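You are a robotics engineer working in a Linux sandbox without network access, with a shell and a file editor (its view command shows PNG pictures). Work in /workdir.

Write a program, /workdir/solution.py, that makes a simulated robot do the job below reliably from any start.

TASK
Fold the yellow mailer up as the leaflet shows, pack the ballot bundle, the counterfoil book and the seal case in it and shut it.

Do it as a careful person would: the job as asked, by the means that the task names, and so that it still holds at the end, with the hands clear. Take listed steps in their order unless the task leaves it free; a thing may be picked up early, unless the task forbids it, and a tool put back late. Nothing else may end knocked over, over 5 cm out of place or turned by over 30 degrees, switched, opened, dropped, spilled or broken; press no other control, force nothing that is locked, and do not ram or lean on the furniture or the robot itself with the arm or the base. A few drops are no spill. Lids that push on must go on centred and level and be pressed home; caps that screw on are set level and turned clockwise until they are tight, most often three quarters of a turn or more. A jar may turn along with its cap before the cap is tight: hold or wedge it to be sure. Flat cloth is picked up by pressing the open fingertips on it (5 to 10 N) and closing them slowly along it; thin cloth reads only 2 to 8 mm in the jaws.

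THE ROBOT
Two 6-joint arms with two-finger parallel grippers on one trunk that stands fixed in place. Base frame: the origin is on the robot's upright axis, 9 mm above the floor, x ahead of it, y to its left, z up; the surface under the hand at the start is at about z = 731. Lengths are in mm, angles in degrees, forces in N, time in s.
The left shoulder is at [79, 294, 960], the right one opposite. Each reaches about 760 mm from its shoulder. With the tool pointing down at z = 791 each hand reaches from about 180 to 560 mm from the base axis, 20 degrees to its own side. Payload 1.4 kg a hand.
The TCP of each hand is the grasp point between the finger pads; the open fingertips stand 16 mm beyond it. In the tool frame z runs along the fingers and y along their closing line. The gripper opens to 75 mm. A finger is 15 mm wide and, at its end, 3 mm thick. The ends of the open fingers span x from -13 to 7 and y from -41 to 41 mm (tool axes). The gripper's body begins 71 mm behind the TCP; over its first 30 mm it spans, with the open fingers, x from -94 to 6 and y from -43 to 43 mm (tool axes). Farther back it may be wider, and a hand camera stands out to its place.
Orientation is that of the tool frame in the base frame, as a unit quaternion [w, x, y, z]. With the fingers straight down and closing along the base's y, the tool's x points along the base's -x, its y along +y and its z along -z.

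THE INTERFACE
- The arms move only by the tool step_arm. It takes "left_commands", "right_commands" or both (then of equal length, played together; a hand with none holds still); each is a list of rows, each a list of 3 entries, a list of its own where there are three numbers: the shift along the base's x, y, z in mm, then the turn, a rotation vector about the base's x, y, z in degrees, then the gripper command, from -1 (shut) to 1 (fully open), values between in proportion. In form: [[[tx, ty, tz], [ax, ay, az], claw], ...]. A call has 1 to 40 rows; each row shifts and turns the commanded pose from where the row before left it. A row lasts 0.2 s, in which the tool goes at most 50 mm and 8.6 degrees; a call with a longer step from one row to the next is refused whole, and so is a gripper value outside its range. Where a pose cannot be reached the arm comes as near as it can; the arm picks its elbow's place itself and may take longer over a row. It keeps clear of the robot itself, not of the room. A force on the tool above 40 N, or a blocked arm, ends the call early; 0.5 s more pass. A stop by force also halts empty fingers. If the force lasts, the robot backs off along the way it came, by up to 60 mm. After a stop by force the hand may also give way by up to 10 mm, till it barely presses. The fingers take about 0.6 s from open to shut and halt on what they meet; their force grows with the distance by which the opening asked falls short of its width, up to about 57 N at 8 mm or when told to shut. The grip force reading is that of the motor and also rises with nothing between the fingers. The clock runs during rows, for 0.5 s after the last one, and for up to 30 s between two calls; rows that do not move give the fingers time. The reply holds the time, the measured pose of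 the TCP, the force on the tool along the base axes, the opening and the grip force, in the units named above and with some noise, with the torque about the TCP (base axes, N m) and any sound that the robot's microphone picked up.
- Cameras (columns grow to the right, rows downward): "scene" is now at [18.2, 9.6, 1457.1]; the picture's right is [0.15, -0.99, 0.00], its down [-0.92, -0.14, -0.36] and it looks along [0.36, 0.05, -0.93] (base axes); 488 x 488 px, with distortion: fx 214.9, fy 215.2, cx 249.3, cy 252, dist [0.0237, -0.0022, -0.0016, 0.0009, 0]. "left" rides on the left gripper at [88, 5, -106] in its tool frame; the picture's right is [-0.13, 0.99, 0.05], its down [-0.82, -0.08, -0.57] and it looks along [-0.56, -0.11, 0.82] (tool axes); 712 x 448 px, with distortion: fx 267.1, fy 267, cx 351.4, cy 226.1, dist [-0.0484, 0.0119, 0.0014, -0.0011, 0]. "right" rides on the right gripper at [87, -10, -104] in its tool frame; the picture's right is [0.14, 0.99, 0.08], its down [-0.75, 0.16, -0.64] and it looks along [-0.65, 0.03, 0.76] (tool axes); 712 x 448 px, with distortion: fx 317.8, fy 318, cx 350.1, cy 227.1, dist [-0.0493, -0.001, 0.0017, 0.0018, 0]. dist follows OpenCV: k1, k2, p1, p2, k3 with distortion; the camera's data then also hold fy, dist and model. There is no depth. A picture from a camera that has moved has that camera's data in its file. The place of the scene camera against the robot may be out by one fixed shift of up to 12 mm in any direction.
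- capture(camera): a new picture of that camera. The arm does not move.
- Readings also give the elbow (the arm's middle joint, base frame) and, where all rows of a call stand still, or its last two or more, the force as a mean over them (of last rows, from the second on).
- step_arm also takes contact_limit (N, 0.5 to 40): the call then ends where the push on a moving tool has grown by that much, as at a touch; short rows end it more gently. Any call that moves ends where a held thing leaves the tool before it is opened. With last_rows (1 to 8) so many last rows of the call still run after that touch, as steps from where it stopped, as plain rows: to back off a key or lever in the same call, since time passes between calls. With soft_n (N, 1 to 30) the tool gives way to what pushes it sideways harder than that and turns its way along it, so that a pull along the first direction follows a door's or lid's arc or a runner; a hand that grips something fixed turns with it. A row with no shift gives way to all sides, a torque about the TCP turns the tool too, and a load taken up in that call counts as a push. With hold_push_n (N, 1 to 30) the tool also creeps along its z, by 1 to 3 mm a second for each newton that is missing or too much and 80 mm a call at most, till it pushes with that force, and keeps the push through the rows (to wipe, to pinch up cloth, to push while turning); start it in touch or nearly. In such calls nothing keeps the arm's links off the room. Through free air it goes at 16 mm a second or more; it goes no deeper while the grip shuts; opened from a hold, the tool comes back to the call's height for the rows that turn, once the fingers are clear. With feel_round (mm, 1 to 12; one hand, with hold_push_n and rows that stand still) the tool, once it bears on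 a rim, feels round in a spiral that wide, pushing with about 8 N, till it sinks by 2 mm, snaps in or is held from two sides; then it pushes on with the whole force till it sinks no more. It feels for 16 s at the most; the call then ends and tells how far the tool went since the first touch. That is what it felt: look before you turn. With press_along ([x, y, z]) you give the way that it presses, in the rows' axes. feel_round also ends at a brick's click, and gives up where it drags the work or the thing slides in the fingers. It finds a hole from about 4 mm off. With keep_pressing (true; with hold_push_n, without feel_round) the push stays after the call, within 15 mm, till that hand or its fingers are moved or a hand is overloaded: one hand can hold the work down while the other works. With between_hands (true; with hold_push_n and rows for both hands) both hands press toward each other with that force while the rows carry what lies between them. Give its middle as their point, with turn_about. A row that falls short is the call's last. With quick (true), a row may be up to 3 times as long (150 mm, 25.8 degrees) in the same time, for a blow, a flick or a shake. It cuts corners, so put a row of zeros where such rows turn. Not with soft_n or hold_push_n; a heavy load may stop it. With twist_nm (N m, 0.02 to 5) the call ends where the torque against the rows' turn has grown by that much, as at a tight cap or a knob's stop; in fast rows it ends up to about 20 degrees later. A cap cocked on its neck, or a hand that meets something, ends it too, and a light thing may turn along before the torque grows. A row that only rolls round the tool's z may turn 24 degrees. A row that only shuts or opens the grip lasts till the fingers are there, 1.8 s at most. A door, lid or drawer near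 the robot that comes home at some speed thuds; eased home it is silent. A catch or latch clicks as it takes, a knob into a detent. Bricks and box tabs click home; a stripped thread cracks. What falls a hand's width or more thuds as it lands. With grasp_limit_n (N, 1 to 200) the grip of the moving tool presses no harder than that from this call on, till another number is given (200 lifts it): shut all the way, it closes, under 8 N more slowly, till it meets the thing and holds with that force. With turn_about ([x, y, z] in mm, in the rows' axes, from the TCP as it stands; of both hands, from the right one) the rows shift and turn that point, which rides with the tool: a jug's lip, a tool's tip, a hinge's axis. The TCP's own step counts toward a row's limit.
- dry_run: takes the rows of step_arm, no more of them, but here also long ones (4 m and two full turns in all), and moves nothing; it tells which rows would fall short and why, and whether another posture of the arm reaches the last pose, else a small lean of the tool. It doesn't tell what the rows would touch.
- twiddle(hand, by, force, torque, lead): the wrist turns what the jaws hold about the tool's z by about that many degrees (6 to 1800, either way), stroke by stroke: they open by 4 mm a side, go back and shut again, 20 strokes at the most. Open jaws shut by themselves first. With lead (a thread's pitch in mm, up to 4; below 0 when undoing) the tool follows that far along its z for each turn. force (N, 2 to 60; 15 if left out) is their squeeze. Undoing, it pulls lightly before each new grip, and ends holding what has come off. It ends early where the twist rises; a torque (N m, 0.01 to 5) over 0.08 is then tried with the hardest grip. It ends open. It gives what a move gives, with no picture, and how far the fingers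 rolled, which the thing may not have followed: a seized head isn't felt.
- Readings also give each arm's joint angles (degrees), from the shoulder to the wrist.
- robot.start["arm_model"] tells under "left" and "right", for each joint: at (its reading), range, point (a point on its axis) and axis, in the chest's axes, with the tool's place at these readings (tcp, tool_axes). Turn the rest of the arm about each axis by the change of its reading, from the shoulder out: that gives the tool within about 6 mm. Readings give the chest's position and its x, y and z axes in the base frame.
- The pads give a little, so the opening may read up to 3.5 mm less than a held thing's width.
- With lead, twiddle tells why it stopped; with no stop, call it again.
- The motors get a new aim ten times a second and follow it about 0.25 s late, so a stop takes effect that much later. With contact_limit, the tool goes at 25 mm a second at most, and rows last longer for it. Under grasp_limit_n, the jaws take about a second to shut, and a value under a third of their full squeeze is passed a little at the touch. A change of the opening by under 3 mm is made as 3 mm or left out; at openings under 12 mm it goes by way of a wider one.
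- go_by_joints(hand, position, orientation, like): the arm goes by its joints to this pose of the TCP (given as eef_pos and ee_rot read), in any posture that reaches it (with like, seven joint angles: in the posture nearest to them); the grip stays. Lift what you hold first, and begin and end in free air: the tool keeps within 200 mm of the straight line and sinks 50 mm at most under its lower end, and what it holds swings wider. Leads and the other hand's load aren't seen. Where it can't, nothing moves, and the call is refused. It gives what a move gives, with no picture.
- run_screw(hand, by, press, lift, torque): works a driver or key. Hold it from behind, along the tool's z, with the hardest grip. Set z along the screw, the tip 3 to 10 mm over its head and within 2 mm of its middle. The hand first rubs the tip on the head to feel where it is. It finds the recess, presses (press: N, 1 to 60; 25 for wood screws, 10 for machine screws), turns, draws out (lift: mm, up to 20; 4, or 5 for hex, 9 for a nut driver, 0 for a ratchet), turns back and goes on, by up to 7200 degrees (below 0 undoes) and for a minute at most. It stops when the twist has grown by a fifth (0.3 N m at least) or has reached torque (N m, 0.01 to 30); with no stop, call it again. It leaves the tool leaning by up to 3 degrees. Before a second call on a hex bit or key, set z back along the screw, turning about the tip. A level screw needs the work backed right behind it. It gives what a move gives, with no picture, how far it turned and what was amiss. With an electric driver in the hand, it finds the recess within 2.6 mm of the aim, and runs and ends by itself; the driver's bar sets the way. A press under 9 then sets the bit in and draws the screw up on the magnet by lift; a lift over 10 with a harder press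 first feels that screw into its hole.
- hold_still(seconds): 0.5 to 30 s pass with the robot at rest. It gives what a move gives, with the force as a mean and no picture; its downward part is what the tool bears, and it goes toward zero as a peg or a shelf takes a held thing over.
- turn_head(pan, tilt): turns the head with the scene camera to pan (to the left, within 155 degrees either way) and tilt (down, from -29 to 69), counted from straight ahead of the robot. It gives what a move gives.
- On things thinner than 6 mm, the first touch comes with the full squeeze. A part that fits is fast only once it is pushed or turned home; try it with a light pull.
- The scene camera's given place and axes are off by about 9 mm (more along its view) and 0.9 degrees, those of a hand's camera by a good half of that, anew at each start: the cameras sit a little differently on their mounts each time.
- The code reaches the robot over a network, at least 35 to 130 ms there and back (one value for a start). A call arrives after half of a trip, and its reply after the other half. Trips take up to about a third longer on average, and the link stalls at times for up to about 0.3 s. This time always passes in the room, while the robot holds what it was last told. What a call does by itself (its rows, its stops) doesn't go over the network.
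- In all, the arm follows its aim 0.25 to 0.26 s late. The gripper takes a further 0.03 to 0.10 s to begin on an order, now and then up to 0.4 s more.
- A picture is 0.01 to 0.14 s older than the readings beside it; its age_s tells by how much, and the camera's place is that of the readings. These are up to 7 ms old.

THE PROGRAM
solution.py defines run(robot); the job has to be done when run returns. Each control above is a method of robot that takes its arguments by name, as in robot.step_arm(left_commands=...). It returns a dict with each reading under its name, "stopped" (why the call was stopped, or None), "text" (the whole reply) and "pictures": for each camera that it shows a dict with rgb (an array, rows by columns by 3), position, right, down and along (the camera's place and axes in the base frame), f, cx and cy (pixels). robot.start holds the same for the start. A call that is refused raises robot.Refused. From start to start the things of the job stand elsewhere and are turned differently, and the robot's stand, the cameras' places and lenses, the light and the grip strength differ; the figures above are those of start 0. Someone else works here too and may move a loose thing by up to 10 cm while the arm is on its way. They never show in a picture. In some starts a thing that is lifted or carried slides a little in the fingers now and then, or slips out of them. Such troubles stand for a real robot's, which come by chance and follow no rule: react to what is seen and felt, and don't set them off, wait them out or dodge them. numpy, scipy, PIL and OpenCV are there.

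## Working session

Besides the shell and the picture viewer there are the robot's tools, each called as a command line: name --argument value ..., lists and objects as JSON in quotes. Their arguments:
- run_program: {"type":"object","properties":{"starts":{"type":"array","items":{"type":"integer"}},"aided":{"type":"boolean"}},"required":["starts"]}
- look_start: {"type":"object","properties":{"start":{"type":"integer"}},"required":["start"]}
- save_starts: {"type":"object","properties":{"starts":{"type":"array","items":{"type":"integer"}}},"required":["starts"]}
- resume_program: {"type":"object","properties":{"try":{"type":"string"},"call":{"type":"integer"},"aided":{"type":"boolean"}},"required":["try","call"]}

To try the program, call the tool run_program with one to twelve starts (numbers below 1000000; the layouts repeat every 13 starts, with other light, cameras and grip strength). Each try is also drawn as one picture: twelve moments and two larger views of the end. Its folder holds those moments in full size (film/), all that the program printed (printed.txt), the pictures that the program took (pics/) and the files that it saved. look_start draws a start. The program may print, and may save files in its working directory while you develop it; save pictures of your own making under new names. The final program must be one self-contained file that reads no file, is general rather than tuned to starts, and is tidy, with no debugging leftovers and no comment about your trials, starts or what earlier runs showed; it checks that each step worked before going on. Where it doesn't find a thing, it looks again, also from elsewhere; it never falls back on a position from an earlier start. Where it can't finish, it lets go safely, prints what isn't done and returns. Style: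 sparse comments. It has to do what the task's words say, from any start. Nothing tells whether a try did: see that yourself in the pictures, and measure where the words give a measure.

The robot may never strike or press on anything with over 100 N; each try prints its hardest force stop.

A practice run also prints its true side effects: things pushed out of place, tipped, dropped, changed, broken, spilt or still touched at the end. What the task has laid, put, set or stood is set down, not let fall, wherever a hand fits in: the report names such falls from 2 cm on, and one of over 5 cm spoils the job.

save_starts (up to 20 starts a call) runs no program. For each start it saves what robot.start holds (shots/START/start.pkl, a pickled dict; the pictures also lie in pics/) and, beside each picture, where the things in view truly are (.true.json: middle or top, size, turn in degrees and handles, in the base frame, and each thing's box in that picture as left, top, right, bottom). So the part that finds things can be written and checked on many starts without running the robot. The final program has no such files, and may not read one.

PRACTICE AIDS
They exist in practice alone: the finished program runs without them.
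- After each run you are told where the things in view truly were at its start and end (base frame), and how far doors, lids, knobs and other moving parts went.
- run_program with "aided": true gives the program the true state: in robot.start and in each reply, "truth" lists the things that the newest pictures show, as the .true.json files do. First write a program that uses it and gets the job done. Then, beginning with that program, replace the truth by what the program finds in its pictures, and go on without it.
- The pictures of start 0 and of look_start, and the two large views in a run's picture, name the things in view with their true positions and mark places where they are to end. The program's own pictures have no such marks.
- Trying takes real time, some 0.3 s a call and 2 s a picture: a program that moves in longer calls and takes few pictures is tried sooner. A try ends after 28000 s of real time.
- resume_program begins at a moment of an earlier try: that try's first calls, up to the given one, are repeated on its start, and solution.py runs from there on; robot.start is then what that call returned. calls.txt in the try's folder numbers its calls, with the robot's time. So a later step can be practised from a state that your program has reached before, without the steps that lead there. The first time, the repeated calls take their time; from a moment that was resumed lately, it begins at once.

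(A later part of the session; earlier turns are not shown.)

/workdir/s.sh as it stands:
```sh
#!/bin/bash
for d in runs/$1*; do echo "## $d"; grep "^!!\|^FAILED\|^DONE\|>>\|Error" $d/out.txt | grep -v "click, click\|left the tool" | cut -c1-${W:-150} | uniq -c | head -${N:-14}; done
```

run_program --starts '[1,2,3,4,5,6,7,12]' --aided true

```text
start 1: the program ran to its end; ended at 910 s after 458 calls; force stops 0; side effects: returns front is still touched; picture: runs/082_start1/film.png
truly, at the start (base frame, mm): yellow mailer middle [393.0, -127.0, 733.0], turned -87.0 degrees; ballot bundle middle [598.0, 215.0, 739.0], turned 31.0 degrees; yellow mailer inside top [397.0, -127.0, 734.0], turned -87.0 degrees; counterfoil book middle [619.0, 84.0, 739.0], turned -165.0 degrees; seal case middle [498.0, -422.0, 739.0], turned -43.0 degrees; yellow mailer front wall middle [290.0, -132.0, 733.0], turned to 0.0 degrees (shut 90.0, open 0.0); yellow mailer right front ear middle [298.0, -267.0, 733.0], turned to -0.0 degrees (shut 90.0, open 0.0); yellow mailer right outer wall middle [400.0, -272.0, 733.0], turned to -0.0 degrees (shut 90.0, open 0.0); yellow mailer right wall top middle [402.0, -312.0, 733.0], turned to 0.0 degrees (shut 90.0, open 0.0); yellow mailer back wall middle [496.0, -122.0, 733.0], turned to -0.0 degrees (shut 90.0, open 0.0); yellow mailer right back ear middle [501.0, -257.0, 733.0], turned to 0.0 degrees (shut 90.0, open 0.0); yellow mailer right inner wall middle [404.0, -351.0, 733.0], turned to 0.0 degrees (shut 90.0, open 0.0); yellow mailer left front ear middle [285.0, 3.0, 733.0], turned to -0.0 degrees (shut 90.0, open 0.0); yellow mailer left outer wall middle [386.0, 18.0, 733.0], turned to 0.0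 degrees (shut 90.0, open 0.0); yellow mailer left back ear middle [488.0, 13.0, 733.0], turned to 0.0 degrees (shut 90.0, open 0.0); yellow mailer left wall top middle [384.0, 58.0, 733.0], turned to 0.0 degrees (shut 90.0, open 0.0)
truly, at the end (base frame, mm): yellow mailer middle [283.0, 288.0, 797.0], turned -97.0 degrees; ballot bundle middle [604.0, 362.0, 739.0], turned 8.0 degrees; yellow mailer inside top [286.0, 288.0, 794.0], turned -97.0 degrees; counterfoil book middle [514.0, 426.0, 739.0], turned -164.0 degrees; seal case middle [498.0, -422.0, 739.0], turned -43.0 degrees; yellow mailer front wall middle [302.0, 286.0, 870.0], turned to 90.4 degrees (shut 90.0, open 0.0); yellow mailer right front ear middle [295.0, 180.0, 841.0], turned to 88.6 degrees (shut 90.0, open 0.0); yellow mailer right back ear middle [319.0, 175.0, 765.0], turned to 85.9 degrees (shut 90.0, open 0.0); yellow mailer right outer wall middle [266.0, 144.0, 798.0], turned to 0.9 degrees (shut 90.0, open 0.0); yellow mailer back wall middle [336.0, 281.0, 735.0], turned to 79.2 degrees (shut 90.0, open 0.0); yellow mailer left back ear middle [346.0, 390.0, 765.0], turned to 81.0 degrees (shut 90.0, open 0.0); yellow mailer lid middle [436.0, 269.0, 742.0], turned to 0.0 degrees (shut 90.0, open 0.0); yellow mailer left outer wall middle [315.0, 427.0, 801.0], turned to 24.4 degrees (shut 90.0, open 0.0); yellow mailer left inner wall middle [368.0, 444.0, 814.0], turned to 76.4 degrees (shut 90.0, open 0.0); yellow mailer right lid wing middle [421.0, 145.0, 742.0], turned to 0.9 degrees (shut 90.0, open 0.0); yellow mailer right inner wall middle [258.0, 65.0, 798.0], turned to 1.0 degrees (shut 90.0, open 0.0)
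truly, parts that move: yellow mailer front wall turns from 90 (shut) to 0 (open) degrees: 0 at the start, 0 to 143.9 on the way, 90.4 at the end; yellow mailer right front ear turns from 90 (shut) to 0 (open) degrees: -0 at the start, -14.3 to 169.2 on the way, 88.6 at the end; yellow mailer right outer wall turns from 90 (shut) to 0 (open) degrees: -0 at the start, -1.2 to 2 on the way, 0.9 at the end; yellow mailer right wall top turns from 90 (shut) to 0 (open) degrees: 0 at the start, -0.3 to 0.9 on the way, 0.9 at the end; yellow mailer back wall turns from 90 (shut) to 0 (open) degrees: -0 at the start, -0.8 to 149.4 on the way, 79.2 at the end; yellow mailer right back ear turns from 90 (shut) to 0 (open) degrees: 0 at the start, -29.3 to 165 on the way, 85.9 at the end; yellow mailer right inner wall turns from 90 (shut) to 0 (open) degrees: 0 at the start, -0.2 to 2 on the way, 1 at the end; yellow mailer left front ear turns from 90 (shut) to 0 (open) degrees: -0 at the start, -14.3 to 171.8 on the way, 91.7 at the end

start 2: the program ran to its end; ended at 922 s after 453 calls; force stops 1, the hardest at 116 N; side effects: none; picture: runs/082_start2/film.png
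truly, at the start (base frame, mm): yellow mailer middle [405.0, 147.0, 744.0], turned -83.0 degrees; ballot bundle middle [606.0, 421.0, 750.0], turned 79.0 degrees; yellow mailer inside top [409.0, 148.0, 745.0], turned -83.0 degrees; counterfoil book middle [472.0, -287.0, 750.0], turned -18.0 degrees; seal case middle [417.0, 557.0, 750.0], turned -45.0 degrees; yellow mailer right front ear middle [319.0, 2.0, 744.0], turned to -0.0 degrees (shut 90.0, open 0.0); yellow mailer left wall top middle [384.0, 331.0, 744.0], turned to 0.0 degrees (shut 90.0, open 0.0); yellow mailer front wall middle [303.0, 136.0, 744.0], turned to 0.0 degrees (shut 90.0, open 0.0); yellow mailer left inner wall middle [379.0, 370.0, 744.0], turned to 0.0 degrees (shut 90.0, open 0.0); yellow mailer left outer wall middle [388.0, 291.0, 744.0], turned to 0.0 degrees (shut 90.0, open 0.0); yellow mailer left front ear middle [288.0, 270.0, 744.0], turned to -0.0 degrees (shut 90.0, open 0.0); yellow mailer right outer wall middle [422.0, 3.0, 744.0], turned to -0.0 degrees (shut 90.0, open 0.0); yellow mailer right wall top middle [426.0, -36.0, 744.0], turned to 0.0 degrees (shut 90.0, open 0.0); yellow mailer right inner wall middle [431.0, -75.0, 744.0], turned to 0.0 degrees (shut 90.0, open 0.0); yellow mailer left back ear middle [490.0, 293.0, 744.0], turned to 0.0 degrees (shut 90.0, open 0.0); yellow mailer right back ear middle [521.0, 25.0, 744.0], turned to 0.0 degrees (shut 90.0, open 0.0)
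truly, at the end (base frame, mm): yellow mailer middle [471.0, -33.0, 744.0], turned -92.0 degrees; ballot bundle middle [603.0, 421.0, 750.0], turned 13.0 degrees; yellow mailer inside top [475.0, -33.0, 745.0], turned -92.0 degrees; counterfoil book middle [557.0, -321.0, 750.0], turned -6.0 degrees; seal case middle [417.0, 557.0, 750.0], turned -45.0 degrees; yellow mailer right front ear middle [429.0, -136.0, 781.0], turned to 91.4 degrees (shut 90.0, open 0.0); yellow mailer right inner wall middle [464.0, -257.0, 745.0], turned to 0.1 degrees (shut 90.0, open 0.0); yellow mailer right wall top middle [465.0, -218.0, 744.0], turned to -0.0 degrees (shut 90.0, open 0.0); yellow mailer left wall top middle [475.0, 122.0, 804.0], turned to 9.9 degrees (shut 90.0, open 0.0); yellow mailer right outer wall middle [467.0, -178.0, 744.0], turned to 0.4 degrees (shut 90.0, open 0.0); yellow mailer left inner wall middle [475.0, 95.0, 829.0], turned to 81.5 degrees (shut 90.0, open 0.0); yellow mailer right back ear middle [510.0, -141.0, 783.0], turned to 86.4 degrees (shut 90.0, open 0.0); yellow mailer right lid wing middle [554.0, -160.0, 881.0], turned to 0.1 degrees (shut 90.0, open 0.0); yellow mailer left front ear middle [435.0, 73.0, 781.0], turned to 89.1 degrees (shut 90.0, open 0.0); yellow mailer left outer wall middle [475.0, 98.0, 772.0], turned to 51.6 degrees (shut 90.0, open 0.0); yellow mailer left lid wing middle [547.0, 85.0, 883.0], turned to 32.9 degrees (shut 90.0, open 0.0)
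truly, parts that move: yellow mailer right front ear turns from 90 (shut) to 0 (open) degrees: -0 at the start, -70.3 to 172 on the way, 91.4 at the end; yellow mailer left wall top turns from 90 (shut) to 0 (open) degrees: 0 at the start, -18.7 to 71.2 on the way, 9.9 at the end; yellow mailer front wall turns from 90 (shut) to 0 (open) degrees: 0 at the start, 0 to 159.2 on the way, 85.3 at the end; yellow mailer left inner wall turns from 90 (shut) to 0 (open) degrees: 0 at the start, 0 to 135.8 on the way, 81.5 at the end; yellow mailer left outer wall turns from 90 (shut) to 0 (open) degrees: 0 at the start, 0 to 90.4 on the way, 51.6 at the end; yellow mailer left front ear turns from 90 (shut) to 0 (open) degrees: -0 at the start, -70.3 to 172 on the way, 89.1 at the end; yellow mailer right outer wall turns from 90 (shut) to 0 (open) degrees: -0 at the start, -0 to 1.8 on the way, 0.4 at the end; yellow mailer right wall top turns from 90 (shut) to 0 (open) degrees: 0 at the start, -0.3 to 0.5 on the way, -0 at the end

start 3: the program ran to its end; ended at 918 s after 482 calls; force stops 0; side effects: none; picture: runs/082_start3/film.png
truly, at the start (base frame, mm): yellow mailer middle [409.0, -86.0, 747.0], turned -80.0 degrees; ballot bundle middle [350.0, 406.0, 753.0], turned 54.0 degrees; yellow mailer inside top [413.0, -85.0, 748.0], turned -80.0 degrees; counterfoil book middle [287.0, -505.0, 753.0], turned 94.0 degrees; seal case middle [588.0, 281.0, 753.0], turned 7.0 degrees; yellow mailer front wall middle [308.0, -103.0, 747.0], turned to 0.0 degrees (shut 90.0, open 0.0); yellow mailer right front ear middle [332.0, -236.0, 747.0], turned to -0.0 degrees (shut 90.0, open 0.0); yellow mailer left inner wall middle [371.0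, 135.0, 747.0], turned to 0.0 degrees (shut 90.0, open 0.0); yellow mailer left wall top middle [377.0, 96.0, 747.0], turned to 0.0 degrees (shut 90.0, open 0.0); yellow mailer left front ear middle [286.0, 30.0, 747.0], turned to -0.0 degrees (shut 90.0, open 0.0); yellow mailer left outer wall middle [384.0, 57.0, 747.0], turned to 0.0 degrees (shut 90.0, open 0.0); yellow mailer right outer wall middle [433.0, -229.0, 747.0], turned to -0.0 degrees (shut 90.0, open 0.0); yellow mailer right wall top middle [440.0, -268.0, 747.0], turned to 0.0 degrees (shut 90.0, open 0.0); yellow mailer right inner wall middle [447.0, -307.0, 747.0], turned to 0.0 degrees (shut 90.0, open 0.0); yellow mailer left back ear middle [486.0, 65.0, 747.0], turned to 0.0 degrees (shut 90.0, open 0.0); yellow mailer back wall middle [511.0, -68.0, 747.0], turned to -0.0 degrees (shut 90.0, open 0.0)
truly, at the end (base frame, mm): yellow mailer middle [406.0, 0.0, 747.0], turned -86.0 degrees; yellow mailer left wall top middle [398.0, 105.0, 820.0], turned to 83.8 degrees (shut 90.0, open 0.0); yellow mailer right wall top middle [413.0, -105.0, 820.0], turned to 86.0 degrees (shut 90.0, open 0.0); yellow mailer right front ear middle [376.0, -107.0, 782.0], turned to 89.6 degrees (shut 90.0, open 0.0); yellow mailer left front ear middle [361.0, 102.0, 782.0], turned to 89.6 degrees (shut 90.0, open 0.0); yellow mailer right outer wall middle [413.0, -108.0, 784.0], turned to 89.6 degrees (shut 90.0, open 0.0); yellow mailer left outer wall middle [398.0, 108.0, 784.0], turned to 89.7 degrees (shut 90.0, open 0.0); yellow mailer right inner wall middle [413.0, -101.0, 784.0], turned to 93.5 degrees (shut 90.0, open 0.0); yellow mailer left inner wall middle [398.0, 101.0, 785.0], turned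 to 95.6 degrees (shut 90.0, open 0.0); yellow mailer right lid wing middle [413.0, -95.0, 790.0], turned to 93.3 degrees (shut 90.0, open 0.0); yellow mailer front wall middle [339.0, -5.0, 783.0], turned to 89.3 degrees (shut 90.0, open 0.0); yellow mailer tuck flap middle [342.0, -5.0, 782.0], turned to 88.7 degrees (shut 90.0, open 0.0); yellow mailer lid middle [406.0, 0.0, 818.0], turned to 91.0 degrees (shut 90.0, open 0.0); leaflet middle [760.0, -412.0, 878.0], turned -97.0 degrees
truly, parts that move: yellow mailer front wall turns from 90 (shut) to 0 (open) degrees: 0 at the start, 0 to 157.9 on the way, 89.3 at the end; yellow mailer right front ear turns from 90 (shut) to 0 (open) degrees: -0 at the start, -65 to 172 on the way, 89.6 at the end; yellow mailer left inner wall turns from 90 (shut) to 0 (open) degrees: 0 at the start, 0 to 121.6 on the way, 95.6 at the end; yellow mailer left wall top turns from 90 (shut) to 0 (open) degrees: 0 at the start, -0.1 to 87.1 on the way, 83.8 at the end; yellow mailer left front ear turns from 90 (shut) to 0 (open) degrees: -0 at the start, -65 to 171.9 on the way, 89.6 at the end; yellow mailer left outer wall turns from 90 (shut) to 0 (open) degrees: 0 at the start, 0 to 90.4 on the way, 89.7 at the end; yellow mailer right outer wall turns from 90 (shut) to 0 (open) degrees: -0 at the start, -0 to 90.3 on the way, 89.6 at the end; yellow mailer right wall top turns from 90 (shut) to 0 (open) degrees: 0 at the start, -0.3 to 94.5 on the way, 86 at the end

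start 4: the program ran to its end; ended at 776 s after 415 calls; force stops 0; side effects: none; picture: runs/082_start4/film.png
truly, at the start (base frame, mm): yellow mailer middle [328.0, 6.0, 737.0], turned -83.0 degrees; ballot bundle middle [310.0, 371.0, 743.0], turned 10.0 degrees; yellow mailer inside top [332.0, 6.0, 738.0], turned -83.0 degrees; counterfoil book middle [461.0, -371.0, 743.0], turned 94.0 degrees; seal case middle [419.0, 287.0, 743.0], turned 99.0 degrees; yellow mailer left wall top middle [306.0, 189.0, 737.0], turned to 0.0 degrees (shut 90.0, open 0.0); yellow mailer left inner wall middle [302.0, 228.0, 737.0], turned to 0.0 degrees (shut 90.0, open 0.0); yellow mailer left outer wall middle [311.0, 150.0, 737.0], turned to 0.0 degrees (shut 90.0, open 0.0); yellow mailer right outer wall middle [345.0, -138.0, 737.0], turned to -0.0 degrees (shut 90.0, open 0.0); yellow mailer left back ear middle [413.0, 152.0, 737.0], turned to 0.0 degrees (shut 90.0, open 0.0); yellow mailer right wall top middle [350.0, -178.0, 737.0], turned to 0.0 degrees (shut 90.0, open 0.0); yellow mailer right front ear middle [243.0, -140.0, 737.0], turned to -0.0 degrees (shut 90.0, open 0.0); yellow mailer front wall middle [226.0, -6.0, 737.0], turned to 0.0 degrees (shut 90.0, open 0.0); yellow mailer right back ear middle [445.0, -116.0, 737.0], turned to 0.0 degrees (shut 90.0, open 0.0); yellow mailer back wall middle [431.0, 18.0, 737.0], turned to -0.0 degrees (shut 90.0, open 0.0); yellow mailer right inner wall middle [355.0, -217.0, 737.0], turned to 0.0 degrees (shut 90.0, open 0.0)
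truly, at the end (base frame, mm): yellow mailer middle [425.0, -118.0, 737.0], turned -80.0 degrees; ballot bundle middle [347.0, 535.0, 743.0], turned 41.0 degrees; yellow mailer inside top [429.0, -117.0, 738.0], turned -80.0 degrees; counterfoil book middle [468.0, -423.0, 743.0], turned 86.0 degrees; seal case middle [506.0, 380.0, 743.0], turned -170.0 degrees; yellow mailer right front ear middle [406.0, -227.0, 773.0], turned to 91.4 degrees (shut 90.0, open 0.0); yellow mailer right lid wing middle [524.0, -227.0, 875.0], turned to 1.4 degrees (shut 90.0, open 0.0); yellow mailer right back ear middle [483.0, -216.0, 775.0], turned to 86.7 degrees (shut 90.0, open 0.0); yellow mailer front wall middle [358.0, -130.0, 773.0], turned to 88.4 degrees (shut 90.0, open 0.0); yellow mailer right outer wall middle [450.0, -261.0, 737.0], turned to 0.1 degrees (shut 90.0, open 0.0); yellow mailer right wall top middle [457.0, -300.0, 737.0], turned to 0.1 degrees (shut 90.0, open 0.0); yellow mailer right inner wall middle [464.0, -339.0, 737.0], turned to 0.2 degrees (shut 90.0, open 0.0); yellow mailer lid middle [503.0, -104.0, 874.0], turned to 1.0 degrees (shut 90.0, open 0.0); yellow mailer tuck flap middle [512.0, -103.0, 972.0], turned to 0.1 degrees (shut 90.0, open 0.0); yellow mailer back wall middle [494.0, -106.0, 773.0], turned to 84.0 degrees (shut 90.0, open 0.0); yellow mailer left wall top middle [398.0, 35.0, 797.0], turned to 22.1 degrees (shut 90.0, open 0.0)
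truly, parts that move: yellow mailer left wall top turns from 90 (shut) to 0 (open) degrees: 0 at the start, -0.3 to 73.6 on the way, 22.1 at the end; yellow mailer left inner wall turns from 90 (shut) to 0 (open) degrees: 0 at the start, 0 to 114.5 on the way, 67.6 at the end; yellow mailer left outer wall turns from 90 (shut) to 0 (open) degrees: 0 at the start, 0 to 90.4 on the way, 51.1 at the end; yellow mailer right outer wall turns from 90 (shut) to 0 (open) degrees: -0 at the start, -0.1 to 1.9 on the way, 0.1 at the end; yellow mailer left back ear turns from 90 (shut) to 0 (open) degrees: 0 at the start, -29.5 to 159.8 on the way, 85.3 at the end; yellow mailer right wall top turns from 90 (shut) to 0 (open) degrees: 0 at the start, -0.3 to 0.2 on the way, 0.1 at the end; yellow mailer right front ear turns from 90 (shut) to 0 (open) degrees: -0 at the start, -75 to 172 on the way, 91.4 at the end; yellow mailer front wall turns from 90 (shut) to 0 (open) degrees: 0 at the start, 0 to 160.5 on the way, 88.4 at the end

start 5: the program ran to its end; ended at 885 s after 453 calls; force stops 0; side effects: none; picture: runs/082_start5/film.png
truly, at the start (base frame, mm): yellow mailer middle [403.0, -46.0, 748.0], turned -87.0 degrees; ballot bundle middle [501.0, 243.0, 755.0], turned -57.0 degrees; yellow mailer inside top [407.0, -45.0, 750.0], turned -87.0 degrees; counterfoil book middle [681.0, 256.0, 755.0], turned 109.0 degrees; seal case middle [340.0, -484.0, 755.0], turned 71.0 degrees; yellow mailer left front ear middle [295.0, 84.0, 748.0], turned to -0.0 degrees (shut 90.0, open 0.0); yellow mailer right front ear middle [308.0, -186.0, 748.0], turned to -0.0 degrees (shut 90.0, open 0.0); yellow mailer right outer wall middle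 [410.0, -190.0, 748.0], turned to 0.0 degrees (shut 90.0, open 0.0); yellow mailer right wall top middle [412.0, -230.0, 748.0], turned to 0.0 degrees (shut 90.0, open 0.0); yellow mailer left outer wall middle [396.0, 99.0, 748.0], turned to 0.0 degrees (shut 90.0, open 0.0); yellow mailer left wall top middle [394.0, 139.0, 748.0], turned to 0.0 degrees (shut 90.0, open 0.0); yellow mailer right inner wall middle [414.0, -270.0, 748.0], turned to 0.0 degrees (shut 90.0, open 0.0); yellow mailer left inner wall middle [392.0, 178.0, 748.0], turned to 0.0 degrees (shut 90.0, open 0.0); yellow mailer front wall middle [300.0, -51.0, 748.0], turned to 0.0 degrees (shut 90.0, open 0.0); yellow mailer right back ear middle [511.0, -175.0, 748.0], turned to 0.0 degrees (shut 90.0, open 0.0); yellow mailer left back ear middle [498.0, 94.0, 748.0], turned to 0.0 degrees (shut 90.0, open 0.0)
truly, at the end (base frame, mm): yellow mailer middle [411.0, 4.0, 748.0], turned -85.0 degrees; yellow mailer left wall top middle [403.0, 108.0, 822.0], turned to 84.2 degrees (shut 90.0, open 0.0); yellow mailer right wall top middle [419.0, -101.0, 822.0], turned to 81.3 degrees (shut 90.0, open 0.0); yellow mailer right front ear middle [383.0, -104.0, 784.0], turned to 89.6 degrees (shut 90.0, open 0.0); yellow mailer left front ear middle [366.0, 106.0, 784.0], turned to 89.6 degrees (shut 90.0, open 0.0); yellow mailer left outer wall middle [402.0, 112.0, 785.0], turned to 89.7 degrees (shut 90.0, open 0.0); yellow mailer right outer wall middle [420.0, -105.0, 785.0], turned to 89.7 degrees (shut 90.0, open 0.0); yellow mailer left inner wall middle [403.0, 105.0, 786.0], turned to 95.2 degrees (shut 90.0, open 0.0); yellow mailer left lid wing middle [404.0, 99.0, 792.0], turned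 to 92.4 degrees (shut 90.0, open 0.0); yellow mailer right inner wall middle [419.0, -97.0, 786.0], turned to 98.1 degrees (shut 90.0, open 0.0); yellow mailer front wall middle [344.0, -2.0, 785.0], turned to 89.3 degrees (shut 90.0, open 0.0); yellow mailer tuck flap middle [347.0, -1.0, 784.0], turned to 88.7 degrees (shut 90.0, open 0.0); yellow mailer lid middle [411.0, 4.0, 819.0], turned to 91.0 degrees (shut 90.0, open 0.0); yellow mailer back wall middle [477.0, 9.0, 785.0], turned to 91.0 degrees (shut 90.0, open 0.0); leaflet middle [694.0, -433.0, 880.0], turned -100.0 degrees
truly, parts that move: yellow mailer left front ear turns from 90 (shut) to 0 (open) degrees: -0 at the start, -69.9 to 171.9 on the way, 89.6 at the end; yellow mailer right front ear turns from 90 (shut) to 0 (open) degrees: -0 at the start, -69.9 to 172 on the way, 89.6 at the end; yellow mailer right outer wall turns from 90 (shut) to 0 (open) degrees: 0 at the start, 0 to 90.3 on the way, 89.7 at the end; yellow mailer right wall top turns from 90 (shut) to 0 (open) degrees: 0 at the start, -0.3 to 94.1 on the way, 81.3 at the end; yellow mailer left outer wall turns from 90 (shut) to 0 (open) degrees: 0 at the start, 0 to 90.4 on the way, 89.7 at the end; yellow mailer left wall top turns from 90 (shut) to 0 (open) degrees: 0 at the start, -0.1 to 85.7 on the way, 84.2 at the end; yellow mailer right inner wall turns from 90 (shut) to 0 (open) degrees: 0 at the start, 0 to 109.4 on the way, 98.1 at the end; yellow mailer left inner wall turns from 90 (shut) to 0 (open) degrees: 0 at the start, 0 to 106 on the way, 95.2 at the end

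start 6: the program ran to its end; ended at 1165 s after 575 calls; force stops 0; side effects: none; picture: runs/082_start6/film.png
truly, at the start (base frame, mm): yellow mailer middle [305.0, -95.0, 751.0], turned -77.0 degrees; ballot bundle middle [440.0, 167.0, 758.0], turned -73.0 degrees; yellow mailer inside top [309.0, -94.0, 753.0], turned -77.0 degrees; counterfoil book middle [233.0, 263.0, 758.0], turned -50.0 degrees; seal case middle [394.0, -409.0, 758.0], turned -104.0 degrees; yellow mailer right outer wall middle [337.0, -236.0, 751.0], turned to -0.0 degrees (shut 90.0, open 0.0); yellow mailer right wall top middle [346.0, -275.0, 751.0], turned to 0.0 degrees (shut 90.0, open 0.0); yellow mailer left wall top middle [264.0, 85.0, 751.0], turned to 0.0 degrees (shut 90.0, open 0.0); yellow mailer left inner wall middle [256.0, 124.0, 751.0], turned to 0.0 degrees (shut 90.0, open 0.0); yellow mailer left outer wall middle [273.0, 47.0, 751.0], turned to 0.0 degrees (shut 90.0, open 0.0); yellow mailer left back ear middle [374.0, 59.0, 751.0], turned to 0.0 degrees (shut 90.0, open 0.0); yellow mailer right inner wall middle [354.0, -313.0, 751.0], turned to 0.0 degrees (shut 90.0, open 0.0); yellow mailer right front ear middle [236.0, -249.0, 751.0], turned to -0.0 degrees (shut 90.0, open 0.0); yellow mailer right back ear middle [434.0, -204.0, 751.0], turned to 0.0 degrees (shut 90.0, open 0.0); yellow mailer front wall middle [205.0, -117.0, 751.0], turned to 0.0 degrees (shut 90.0, open 0.0); yellow mailer left lid wing middle [478.0, 72.0, 751.0], turned to 0.0 degrees (shut 90.0, open 0.0)
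truly, at the end (base frame, mm): yellow mailer middle [414.0, 0.0, 751.0], turned -86.0 degrees; yellow mailer left wall top middle [406.0, 105.0, 825.0], turned to 79.5 degrees (shut 90.0, open 0.0); yellow mailer right wall top middle [422.0, -104.0, 825.0], turned to 85.5 degrees (shut 90.0, open 0.0); yellow mailer right front ear middle [385.0, -107.0, 787.0], turned to 89.6 degrees (shut 90.0, open 0.0); yellow mailer left front ear middle [369.0, 102.0, 787.0], turned to 89.6 degrees (shut 90.0, open 0.0); yellow mailer left outer wall middle [406.0, 109.0, 788.0], turned to 89.7 degrees (shut 90.0, open 0.0); yellow mailer right outer wall middle [422.0, -108.0, 788.0], turned to 89.6 degrees (shut 90.0, open 0.0); yellow mailer left inner wall middle [406.0, 102.0, 790.0], turned to 99.8 degrees (shut 90.0, open 0.0); yellow mailer right inner wall middle [422.0, -101.0, 789.0], turned to 93.9 degrees (shut 90.0, open 0.0); yellow mailer right lid wing middle [422.0, -95.0, 795.0], turned to 92.3 degrees (shut 90.0, open 0.0); yellow mailer front wall middle [347.0, -5.0, 788.0], turned to 89.3 degrees (shut 90.0, open 0.0); yellow mailer tuck flap middle [350.0, -4.0, 787.0], turned to 88.7 degrees (shut 90.0, open 0.0); yellow mailer lid middle [414.0, 0.0, 822.0], turned to 91.0 degrees (shut 90.0, open 0.0); leaflet middle [701.0, -457.0, 883.0], turned -92.0 degrees
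truly, parts that move: yellow mailer right outer wall turns from 90 (shut) to 0 (open) degrees: -0 at the start, -0 to 90.3 on the way, 89.6 at the end; yellow mailer right wall top turns from 90 (shut) to 0 (open) degrees: 0 at the start, -0.3 to 94.9 on the way, 85.5 at the end; yellow mailer left wall top turns from 90 (shut) to 0 (open) degrees: 0 at the start, -0.1 to 80.7 on the way, 79.5 at the end; yellow mailer left inner wall turns from 90 (shut) to 0 (open) degrees: 0 at the start, 0 to 111.9 on the way, 99.8 at the end; yellow mailer left outer wall turns from 90 (shut) to 0 (open) degrees: 0 at the start, 0 to 90.4 on the way, 89.7 at the end; yellow mailer left back ear turns from 90 (shut) to 0 (open) degrees: 0 at the start, -28.7 to 153.4 on the way, 90 at the end; yellow mailer right inner wall turns from 90 (shut) to 0 (open) degrees: 0 at the start, 0 to 109.7 on the way, 93.9 at the end; yellow mailer right front ear turns from 90 (shut) to 0 (open) degrees: -0 at the start, -33.2 to 172 on the way, 89.6 at the end

start 7: the program ran to its end; ended at 888 s after 428 calls; force stops 0; side effects: none; picture: runs/082_start7/film.png
truly, at the start (base frame, mm): yellow mailer middle [408.0, 133.0, 742.0], turned -112.0 degrees; ballot bundle middle [374.0, -290.0, 749.0], turned 0.0 degrees; yellow mailer inside top [411.0, 132.0, 744.0], turned -112.0 degrees; counterfoil book middle [297.0, 485.0, 749.0], turned 135.0 degrees; seal case middle [449.0, 475.0, 749.0], turned -91.0 degrees; yellow mailer right wall top middle [338.0, -38.0, 742.0], turned to 0.0 degrees (shut 90.0, open 0.0); yellow mailer right front ear middle [262.0, 47.0, 742.0], turned to -0.0 degrees (shut 90.0, open 0.0); yellow mailer right inner wall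 middle [323.0, -74.0, 742.0], turned to 0.0 degrees (shut 90.0, open 0.0); yellow mailer right outer wall middle [353.0, -1.0, 742.0], turned to -0.0 degrees (shut 90.0, open 0.0); yellow mailer right back ear middle [451.0, -30.0, 742.0], turned to 0.0 degrees (shut 90.0, open 0.0); yellow mailer left front ear middle [365.0, 297.0, 742.0], turned to -0.0 degrees (shut 90.0, open 0.0); yellow mailer front wall middle [312.0, 172.0, 742.0], turned to 0.0 degrees (shut 90.0, open 0.0); yellow mailer back wall middle [503.0, 94.0, 742.0], turned to -0.0 degrees (shut 90.0, open 0.0); yellow mailer left outer wall middle [462.0, 267.0, 742.0], turned to 0.0 degrees (shut 90.0, open 0.0); yellow mailer left wall top middle [478.0, 304.0, 742.0], turned to 0.0 degrees (shut 90.0, open 0.0); yellow mailer right lid wing middle [550.0, -60.0, 742.0], turned to 0.0 degrees (shut 90.0, open 0.0)
truly, at the end (base frame, mm): yellow mailer middle [448.0, 14.0, 743.0], turned -93.0 degrees; ballot bundle middle [378.0, -358.0, 749.0], turned -17.0 degrees; yellow mailer inside top [452.0, 14.0, 745.0], turned -93.0 degrees; counterfoil book middle [297.0, 485.0, 749.0], turned 135.0 degrees; seal case middle [449.0, 475.0, 749.0], turned -91.0 degrees; yellow mailer left wall top middle [458.0, 172.0, 800.0], turned to 24.9 degrees (shut 90.0, open 0.0); yellow mailer left inner wall middle [456.0, 140.0, 818.0], turned to 83.1 degrees (shut 90.0, open 0.0); yellow mailer right inner wall middle [435.0, -210.0, 743.0], turned to 1.1 degrees (shut 90.0, open 0.0); yellow mailer right wall top middle [437.0, -171.0, 742.0], turned to 1.0 degrees (shut 90.0, open 0.0); yellow mailer left front ear middle [418.0, 121.0, 778.0], turned to 89.5 degrees (shut 90.0, open 0.0); yellow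 mailer left outer wall middle [456.0, 146.0, 770.0], turned to 48.8 degrees (shut 90.0, open 0.0); yellow mailer right outer wall middle [440.0, -131.0, 743.0], turned to -2.0 degrees (shut 90.0, open 0.0); yellow mailer right front ear middle [405.0, -88.0, 780.0], turned to 90.8 degrees (shut 90.0, open 0.0); yellow mailer left lid wing middle [541.0, 128.0, 881.0], turned to 40.6 degrees (shut 90.0, open 0.0); yellow mailer left back ear middle [502.0, 120.0, 784.0], turned to 83.0 degrees (shut 90.0, open 0.0); yellow mailer right lid wing middle [539.0, -115.0, 879.0], turned to 10.0 degrees (shut 90.0, open 0.0)
truly, parts that move: yellow mailer right wall top turns from 90 (shut) to 0 (open) degrees: 0 at the start, -0.3 to 3.6 on the way, 1 at the end; yellow mailer right front ear turns from 90 (shut) to 0 (open) degrees: -0 at the start, -75.1 to 172 on the way, 90.8 at the end; yellow mailer right inner wall turns from 90 (shut) to 0 (open) degrees: 0 at the start, -0.4 to 3.5 on the way, 1.1 at the end; yellow mailer right outer wall turns from 90 (shut) to 0 (open) degrees: -0 at the start, -3.9 to 4.4 on the way, -2 at the end; yellow mailer right back ear turns from 90 (shut) to 0 (open) degrees: 0 at the start, -29.7 to 167.3 on the way, 87.8 at the end; yellow mailer left front ear turns from 90 (shut) to 0 (open) degrees: -0 at the start, -75.1 to 171.9 on the way, 89.5 at the end; yellow mailer front wall turns from 90 (shut) to 0 (open) degrees: 0 at the start, 0 to 160.6 on the way, 89 at the end; yellow mailer back wall turns from 90 (shut) to 0 (open) degrees: -0 at the start, -0.8 to 149.5 on the way, 74.9 at the end

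start 12: the program ran to its end; ended at 607 s after 344 calls; force stops 1, the hardest at 40 N; side effects: none; picture: runs/082_start12/film.png
truly, at the start (base frame, mm): yellow mailer middle [477.0, 59.0, 751.0], turned -179.0 degrees; ballot bundle middle [525.0, -356.0, 757.0], turned -140.0 degrees; yellow mailer inside top [477.0, 55.0, 752.0], turned -179.0 degrees; counterfoil book middle [527.0, 286.0, 757.0], turned 53.0 degrees; seal case middle [451.0, 454.0, 757.0], turned -140.0 degrees; yellow mailer right back ear middle [343.0, -44.0, 751.0], turned to 0.0 degrees (shut 90.0, open 0.0); yellow mailer right inner wall middle [253.0, 57.0, 751.0], turned to 0.0 degrees (shut 90.0, open 0.0); yellow mailer right wall top middle [292.0, 57.0, 751.0], turned to 0.0 degrees (shut 90.0, open 0.0); yellow mailer right outer wall middle [332.0, 58.0, 751.0], turned to -0.0 degrees (shut 90.0, open 0.0); yellow mailer right lid wing middle [355.0, -147.0, 751.0], turned to 0.0 degrees (shut 90.0, open 0.0); yellow mailer back wall middle [478.0, -44.0, 751.0], turned to -0.0 degrees (shut 90.0, open 0.0); yellow mailer right front ear middle [341.0, 160.0, 751.0], turned to -0.0 degrees (shut 90.0, open 0.0); yellow mailer lid middle [479.0, -145.0, 751.0], turned to 0.0 degrees (shut 90.0, open 0.0); yellow mailer tuck flap middle [481.0, -243.0, 751.0], turned to -0.0 degrees (shut 90.0, open 0.0); yellow mailer front wall middle [476.0, 162.0, 751.0], turned to 0.0 degrees (shut 90.0, open 0.0); yellow mailer left back ear middle [613.0, -41.0, 751.0], turned to 0.0 degrees (shut 90.0, open 0.0)
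truly, at the end (base frame, mm): yellow mailer middle [405.0, -5.0, 751.0], turned -90.0 degrees; ballot bundle middle [525.0, -356.0, 757.0], turned -140.0 degrees; yellow mailer inside top [409.0, -5.0, 752.0], turned -90.0 degrees; counterfoil book middle [563.0, 389.0, 757.0], turned 10.0 degrees; seal case middle [480.0, 449.0, 757.0], turned -159.0 degrees; yellow mailer right inner wall middle [404.0, -229.0, 751.0], turned to 0.1 degrees (shut 90.0, open 0.0); yellow mailer left inner wall middle [407.0, 219.0, 751.0], turned to 0.1 degrees (shut 90.0, open 0.0); yellow mailer right wall top middle [404.0, -190.0, 751.0], turned to -0.1 degrees (shut 90.0, open 0.0); yellow mailer left front ear middle [322.0, 130.0, 781.0], turned to -8.3 degrees (shut 90.0, open 0.0); yellow mailer left wall top middle [406.0, 180.0, 751.0], turned to 0.0 degrees (shut 90.0, open 0.0); yellow mailer right front ear middle [352.0, -109.0, 795.0], turned to 92.1 degrees (shut 90.0, open 0.0); yellow mailer right outer wall middle [405.0, -150.0, 751.0], turned to 0.0 degrees (shut 90.0, open 0.0); yellow mailer left outer wall middle [406.0, 140.0, 751.0], turned to -0.0 degrees (shut 90.0, open 0.0); yellow mailer right back ear middle [463.0, -112.0, 796.0], turned to 86.3 degrees (shut 90.0, open 0.0); yellow mailer left back ear middle [464.0, 103.0, 796.0], turned to 83.6 degrees (shut 90.0, open 0.0); yellow mailer left lid wing middle [532.0, 116.0, 876.0], turned to 23.5 degrees (shut 90.0, open 0.0)
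truly, parts that move: yellow mailer right back ear turns from 90 (shut) to 0 (open) degrees: 0 at the start, -28.7 to 162 on the way, 86.3 at the end; yellow mailer right inner wall turns from 90 (shut) to 0 (open) degrees: 0 at the start, 0 to 0.3 on the way, 0.1 at the end; yellow mailer right wall top turns from 90 (shut) to 0 (open) degrees: 0 at the start, -0.3 to 0 on the way, -0.1 at the end; yellow mailer right outer wall turns from 90 (shut) to 0 (open) degrees: -0 at the start, -0 to 1.7 on the way, 0 at the end; yellow mailer right lid wing turns from 90 (shut) to 0 (open) degrees: 0 at the start, 0 to 0.1 on the way, -0 at the end; yellow mailer back wall turns from 90 (shut) to 0 (open) degrees: -0 at the start, -0.8 to 149.1 on the way, 60 at the end; yellow mailer right front ear turns from 90 (shut) to 0 (open) degrees: -0 at the start, -24.7 to 171.9 on the way, 92.1 at the end; yellow mailer lid turns from 90 (shut) to 0 (open) degrees: 0 at the start, -0.1 to 7.3 on the way, 0.1 at the end
```

```bash
cd /workdir && ./s.sh 082 | head -60 && wc -l src/*.py
```

```text
## runs/082_start1
      2 !! latch the left wall: the tabs do not click
      1   >> 437 ["left hand out of reach, approached as far as the arm can: row 1 (row 1: the arm can't take that pose from this posture; short by 0.0 mm and
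      1 !! latch the left wall: the tabs do not click
      1 FAILED 11 roll the left wall in the mailer is not to be seen
## runs/082_start12
      1   >> 306 ['stopped in row 17 (left hand): the force on the tool passed its limit at 40 N (the readings are from after the stop); the commanded pose is
      1 !! fold the left back ear and the left front ear: stopped in row 17 (left hand): the force on the tool passed its limit at 40 N (the readings are from
      1 FAILED 10 fold the left ears in could not fold the left back ear and the left front ear
## runs/082_start2
      2 !! latch the left wall: the tabs do not click
      1   >> 441 ['stopped in row 4 (left hand): the force on the tool passed its limit at 116 N (the readings are from after the stop); the commanded pose is
      1 !! latch the left wall: the tabs do not click
      1 FAILED 11 roll the left wall in could not latch the left wall
## runs/082_start3
      1 DONE
## runs/082_start4
      1 !! fold the front: the finger has slid down the wall
      1 !! latch the left wall: the tabs do not click
      1 !! latch the left wall: row 10 steps farther than a row can; nothing moved
      1 !! latch the left wall: row 9 steps farther than a row can; nothing moved
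      1 FAILED 11 roll the left wall in could not latch the left wall
## runs/082_start5
      1 DONE
## runs/082_start6
      1 !! latch the left wall: the tabs do not click
      1 DONE
## runs/082_start7
      3 !! latch the left wall: the tabs do not click
      1 FAILED 11 roll the left wall in could not latch the left wall
  153 src/arms.py
   94 src/base.py
  110 src/cam.py
   86 src/card.py
  111 src/dev.py
  202 src/dev0.py
  140 src/eyes.py
   82 src/items.py
  516 src/job.py
  170 src/kin.py
  249 src/pack.py
 1913 total
```

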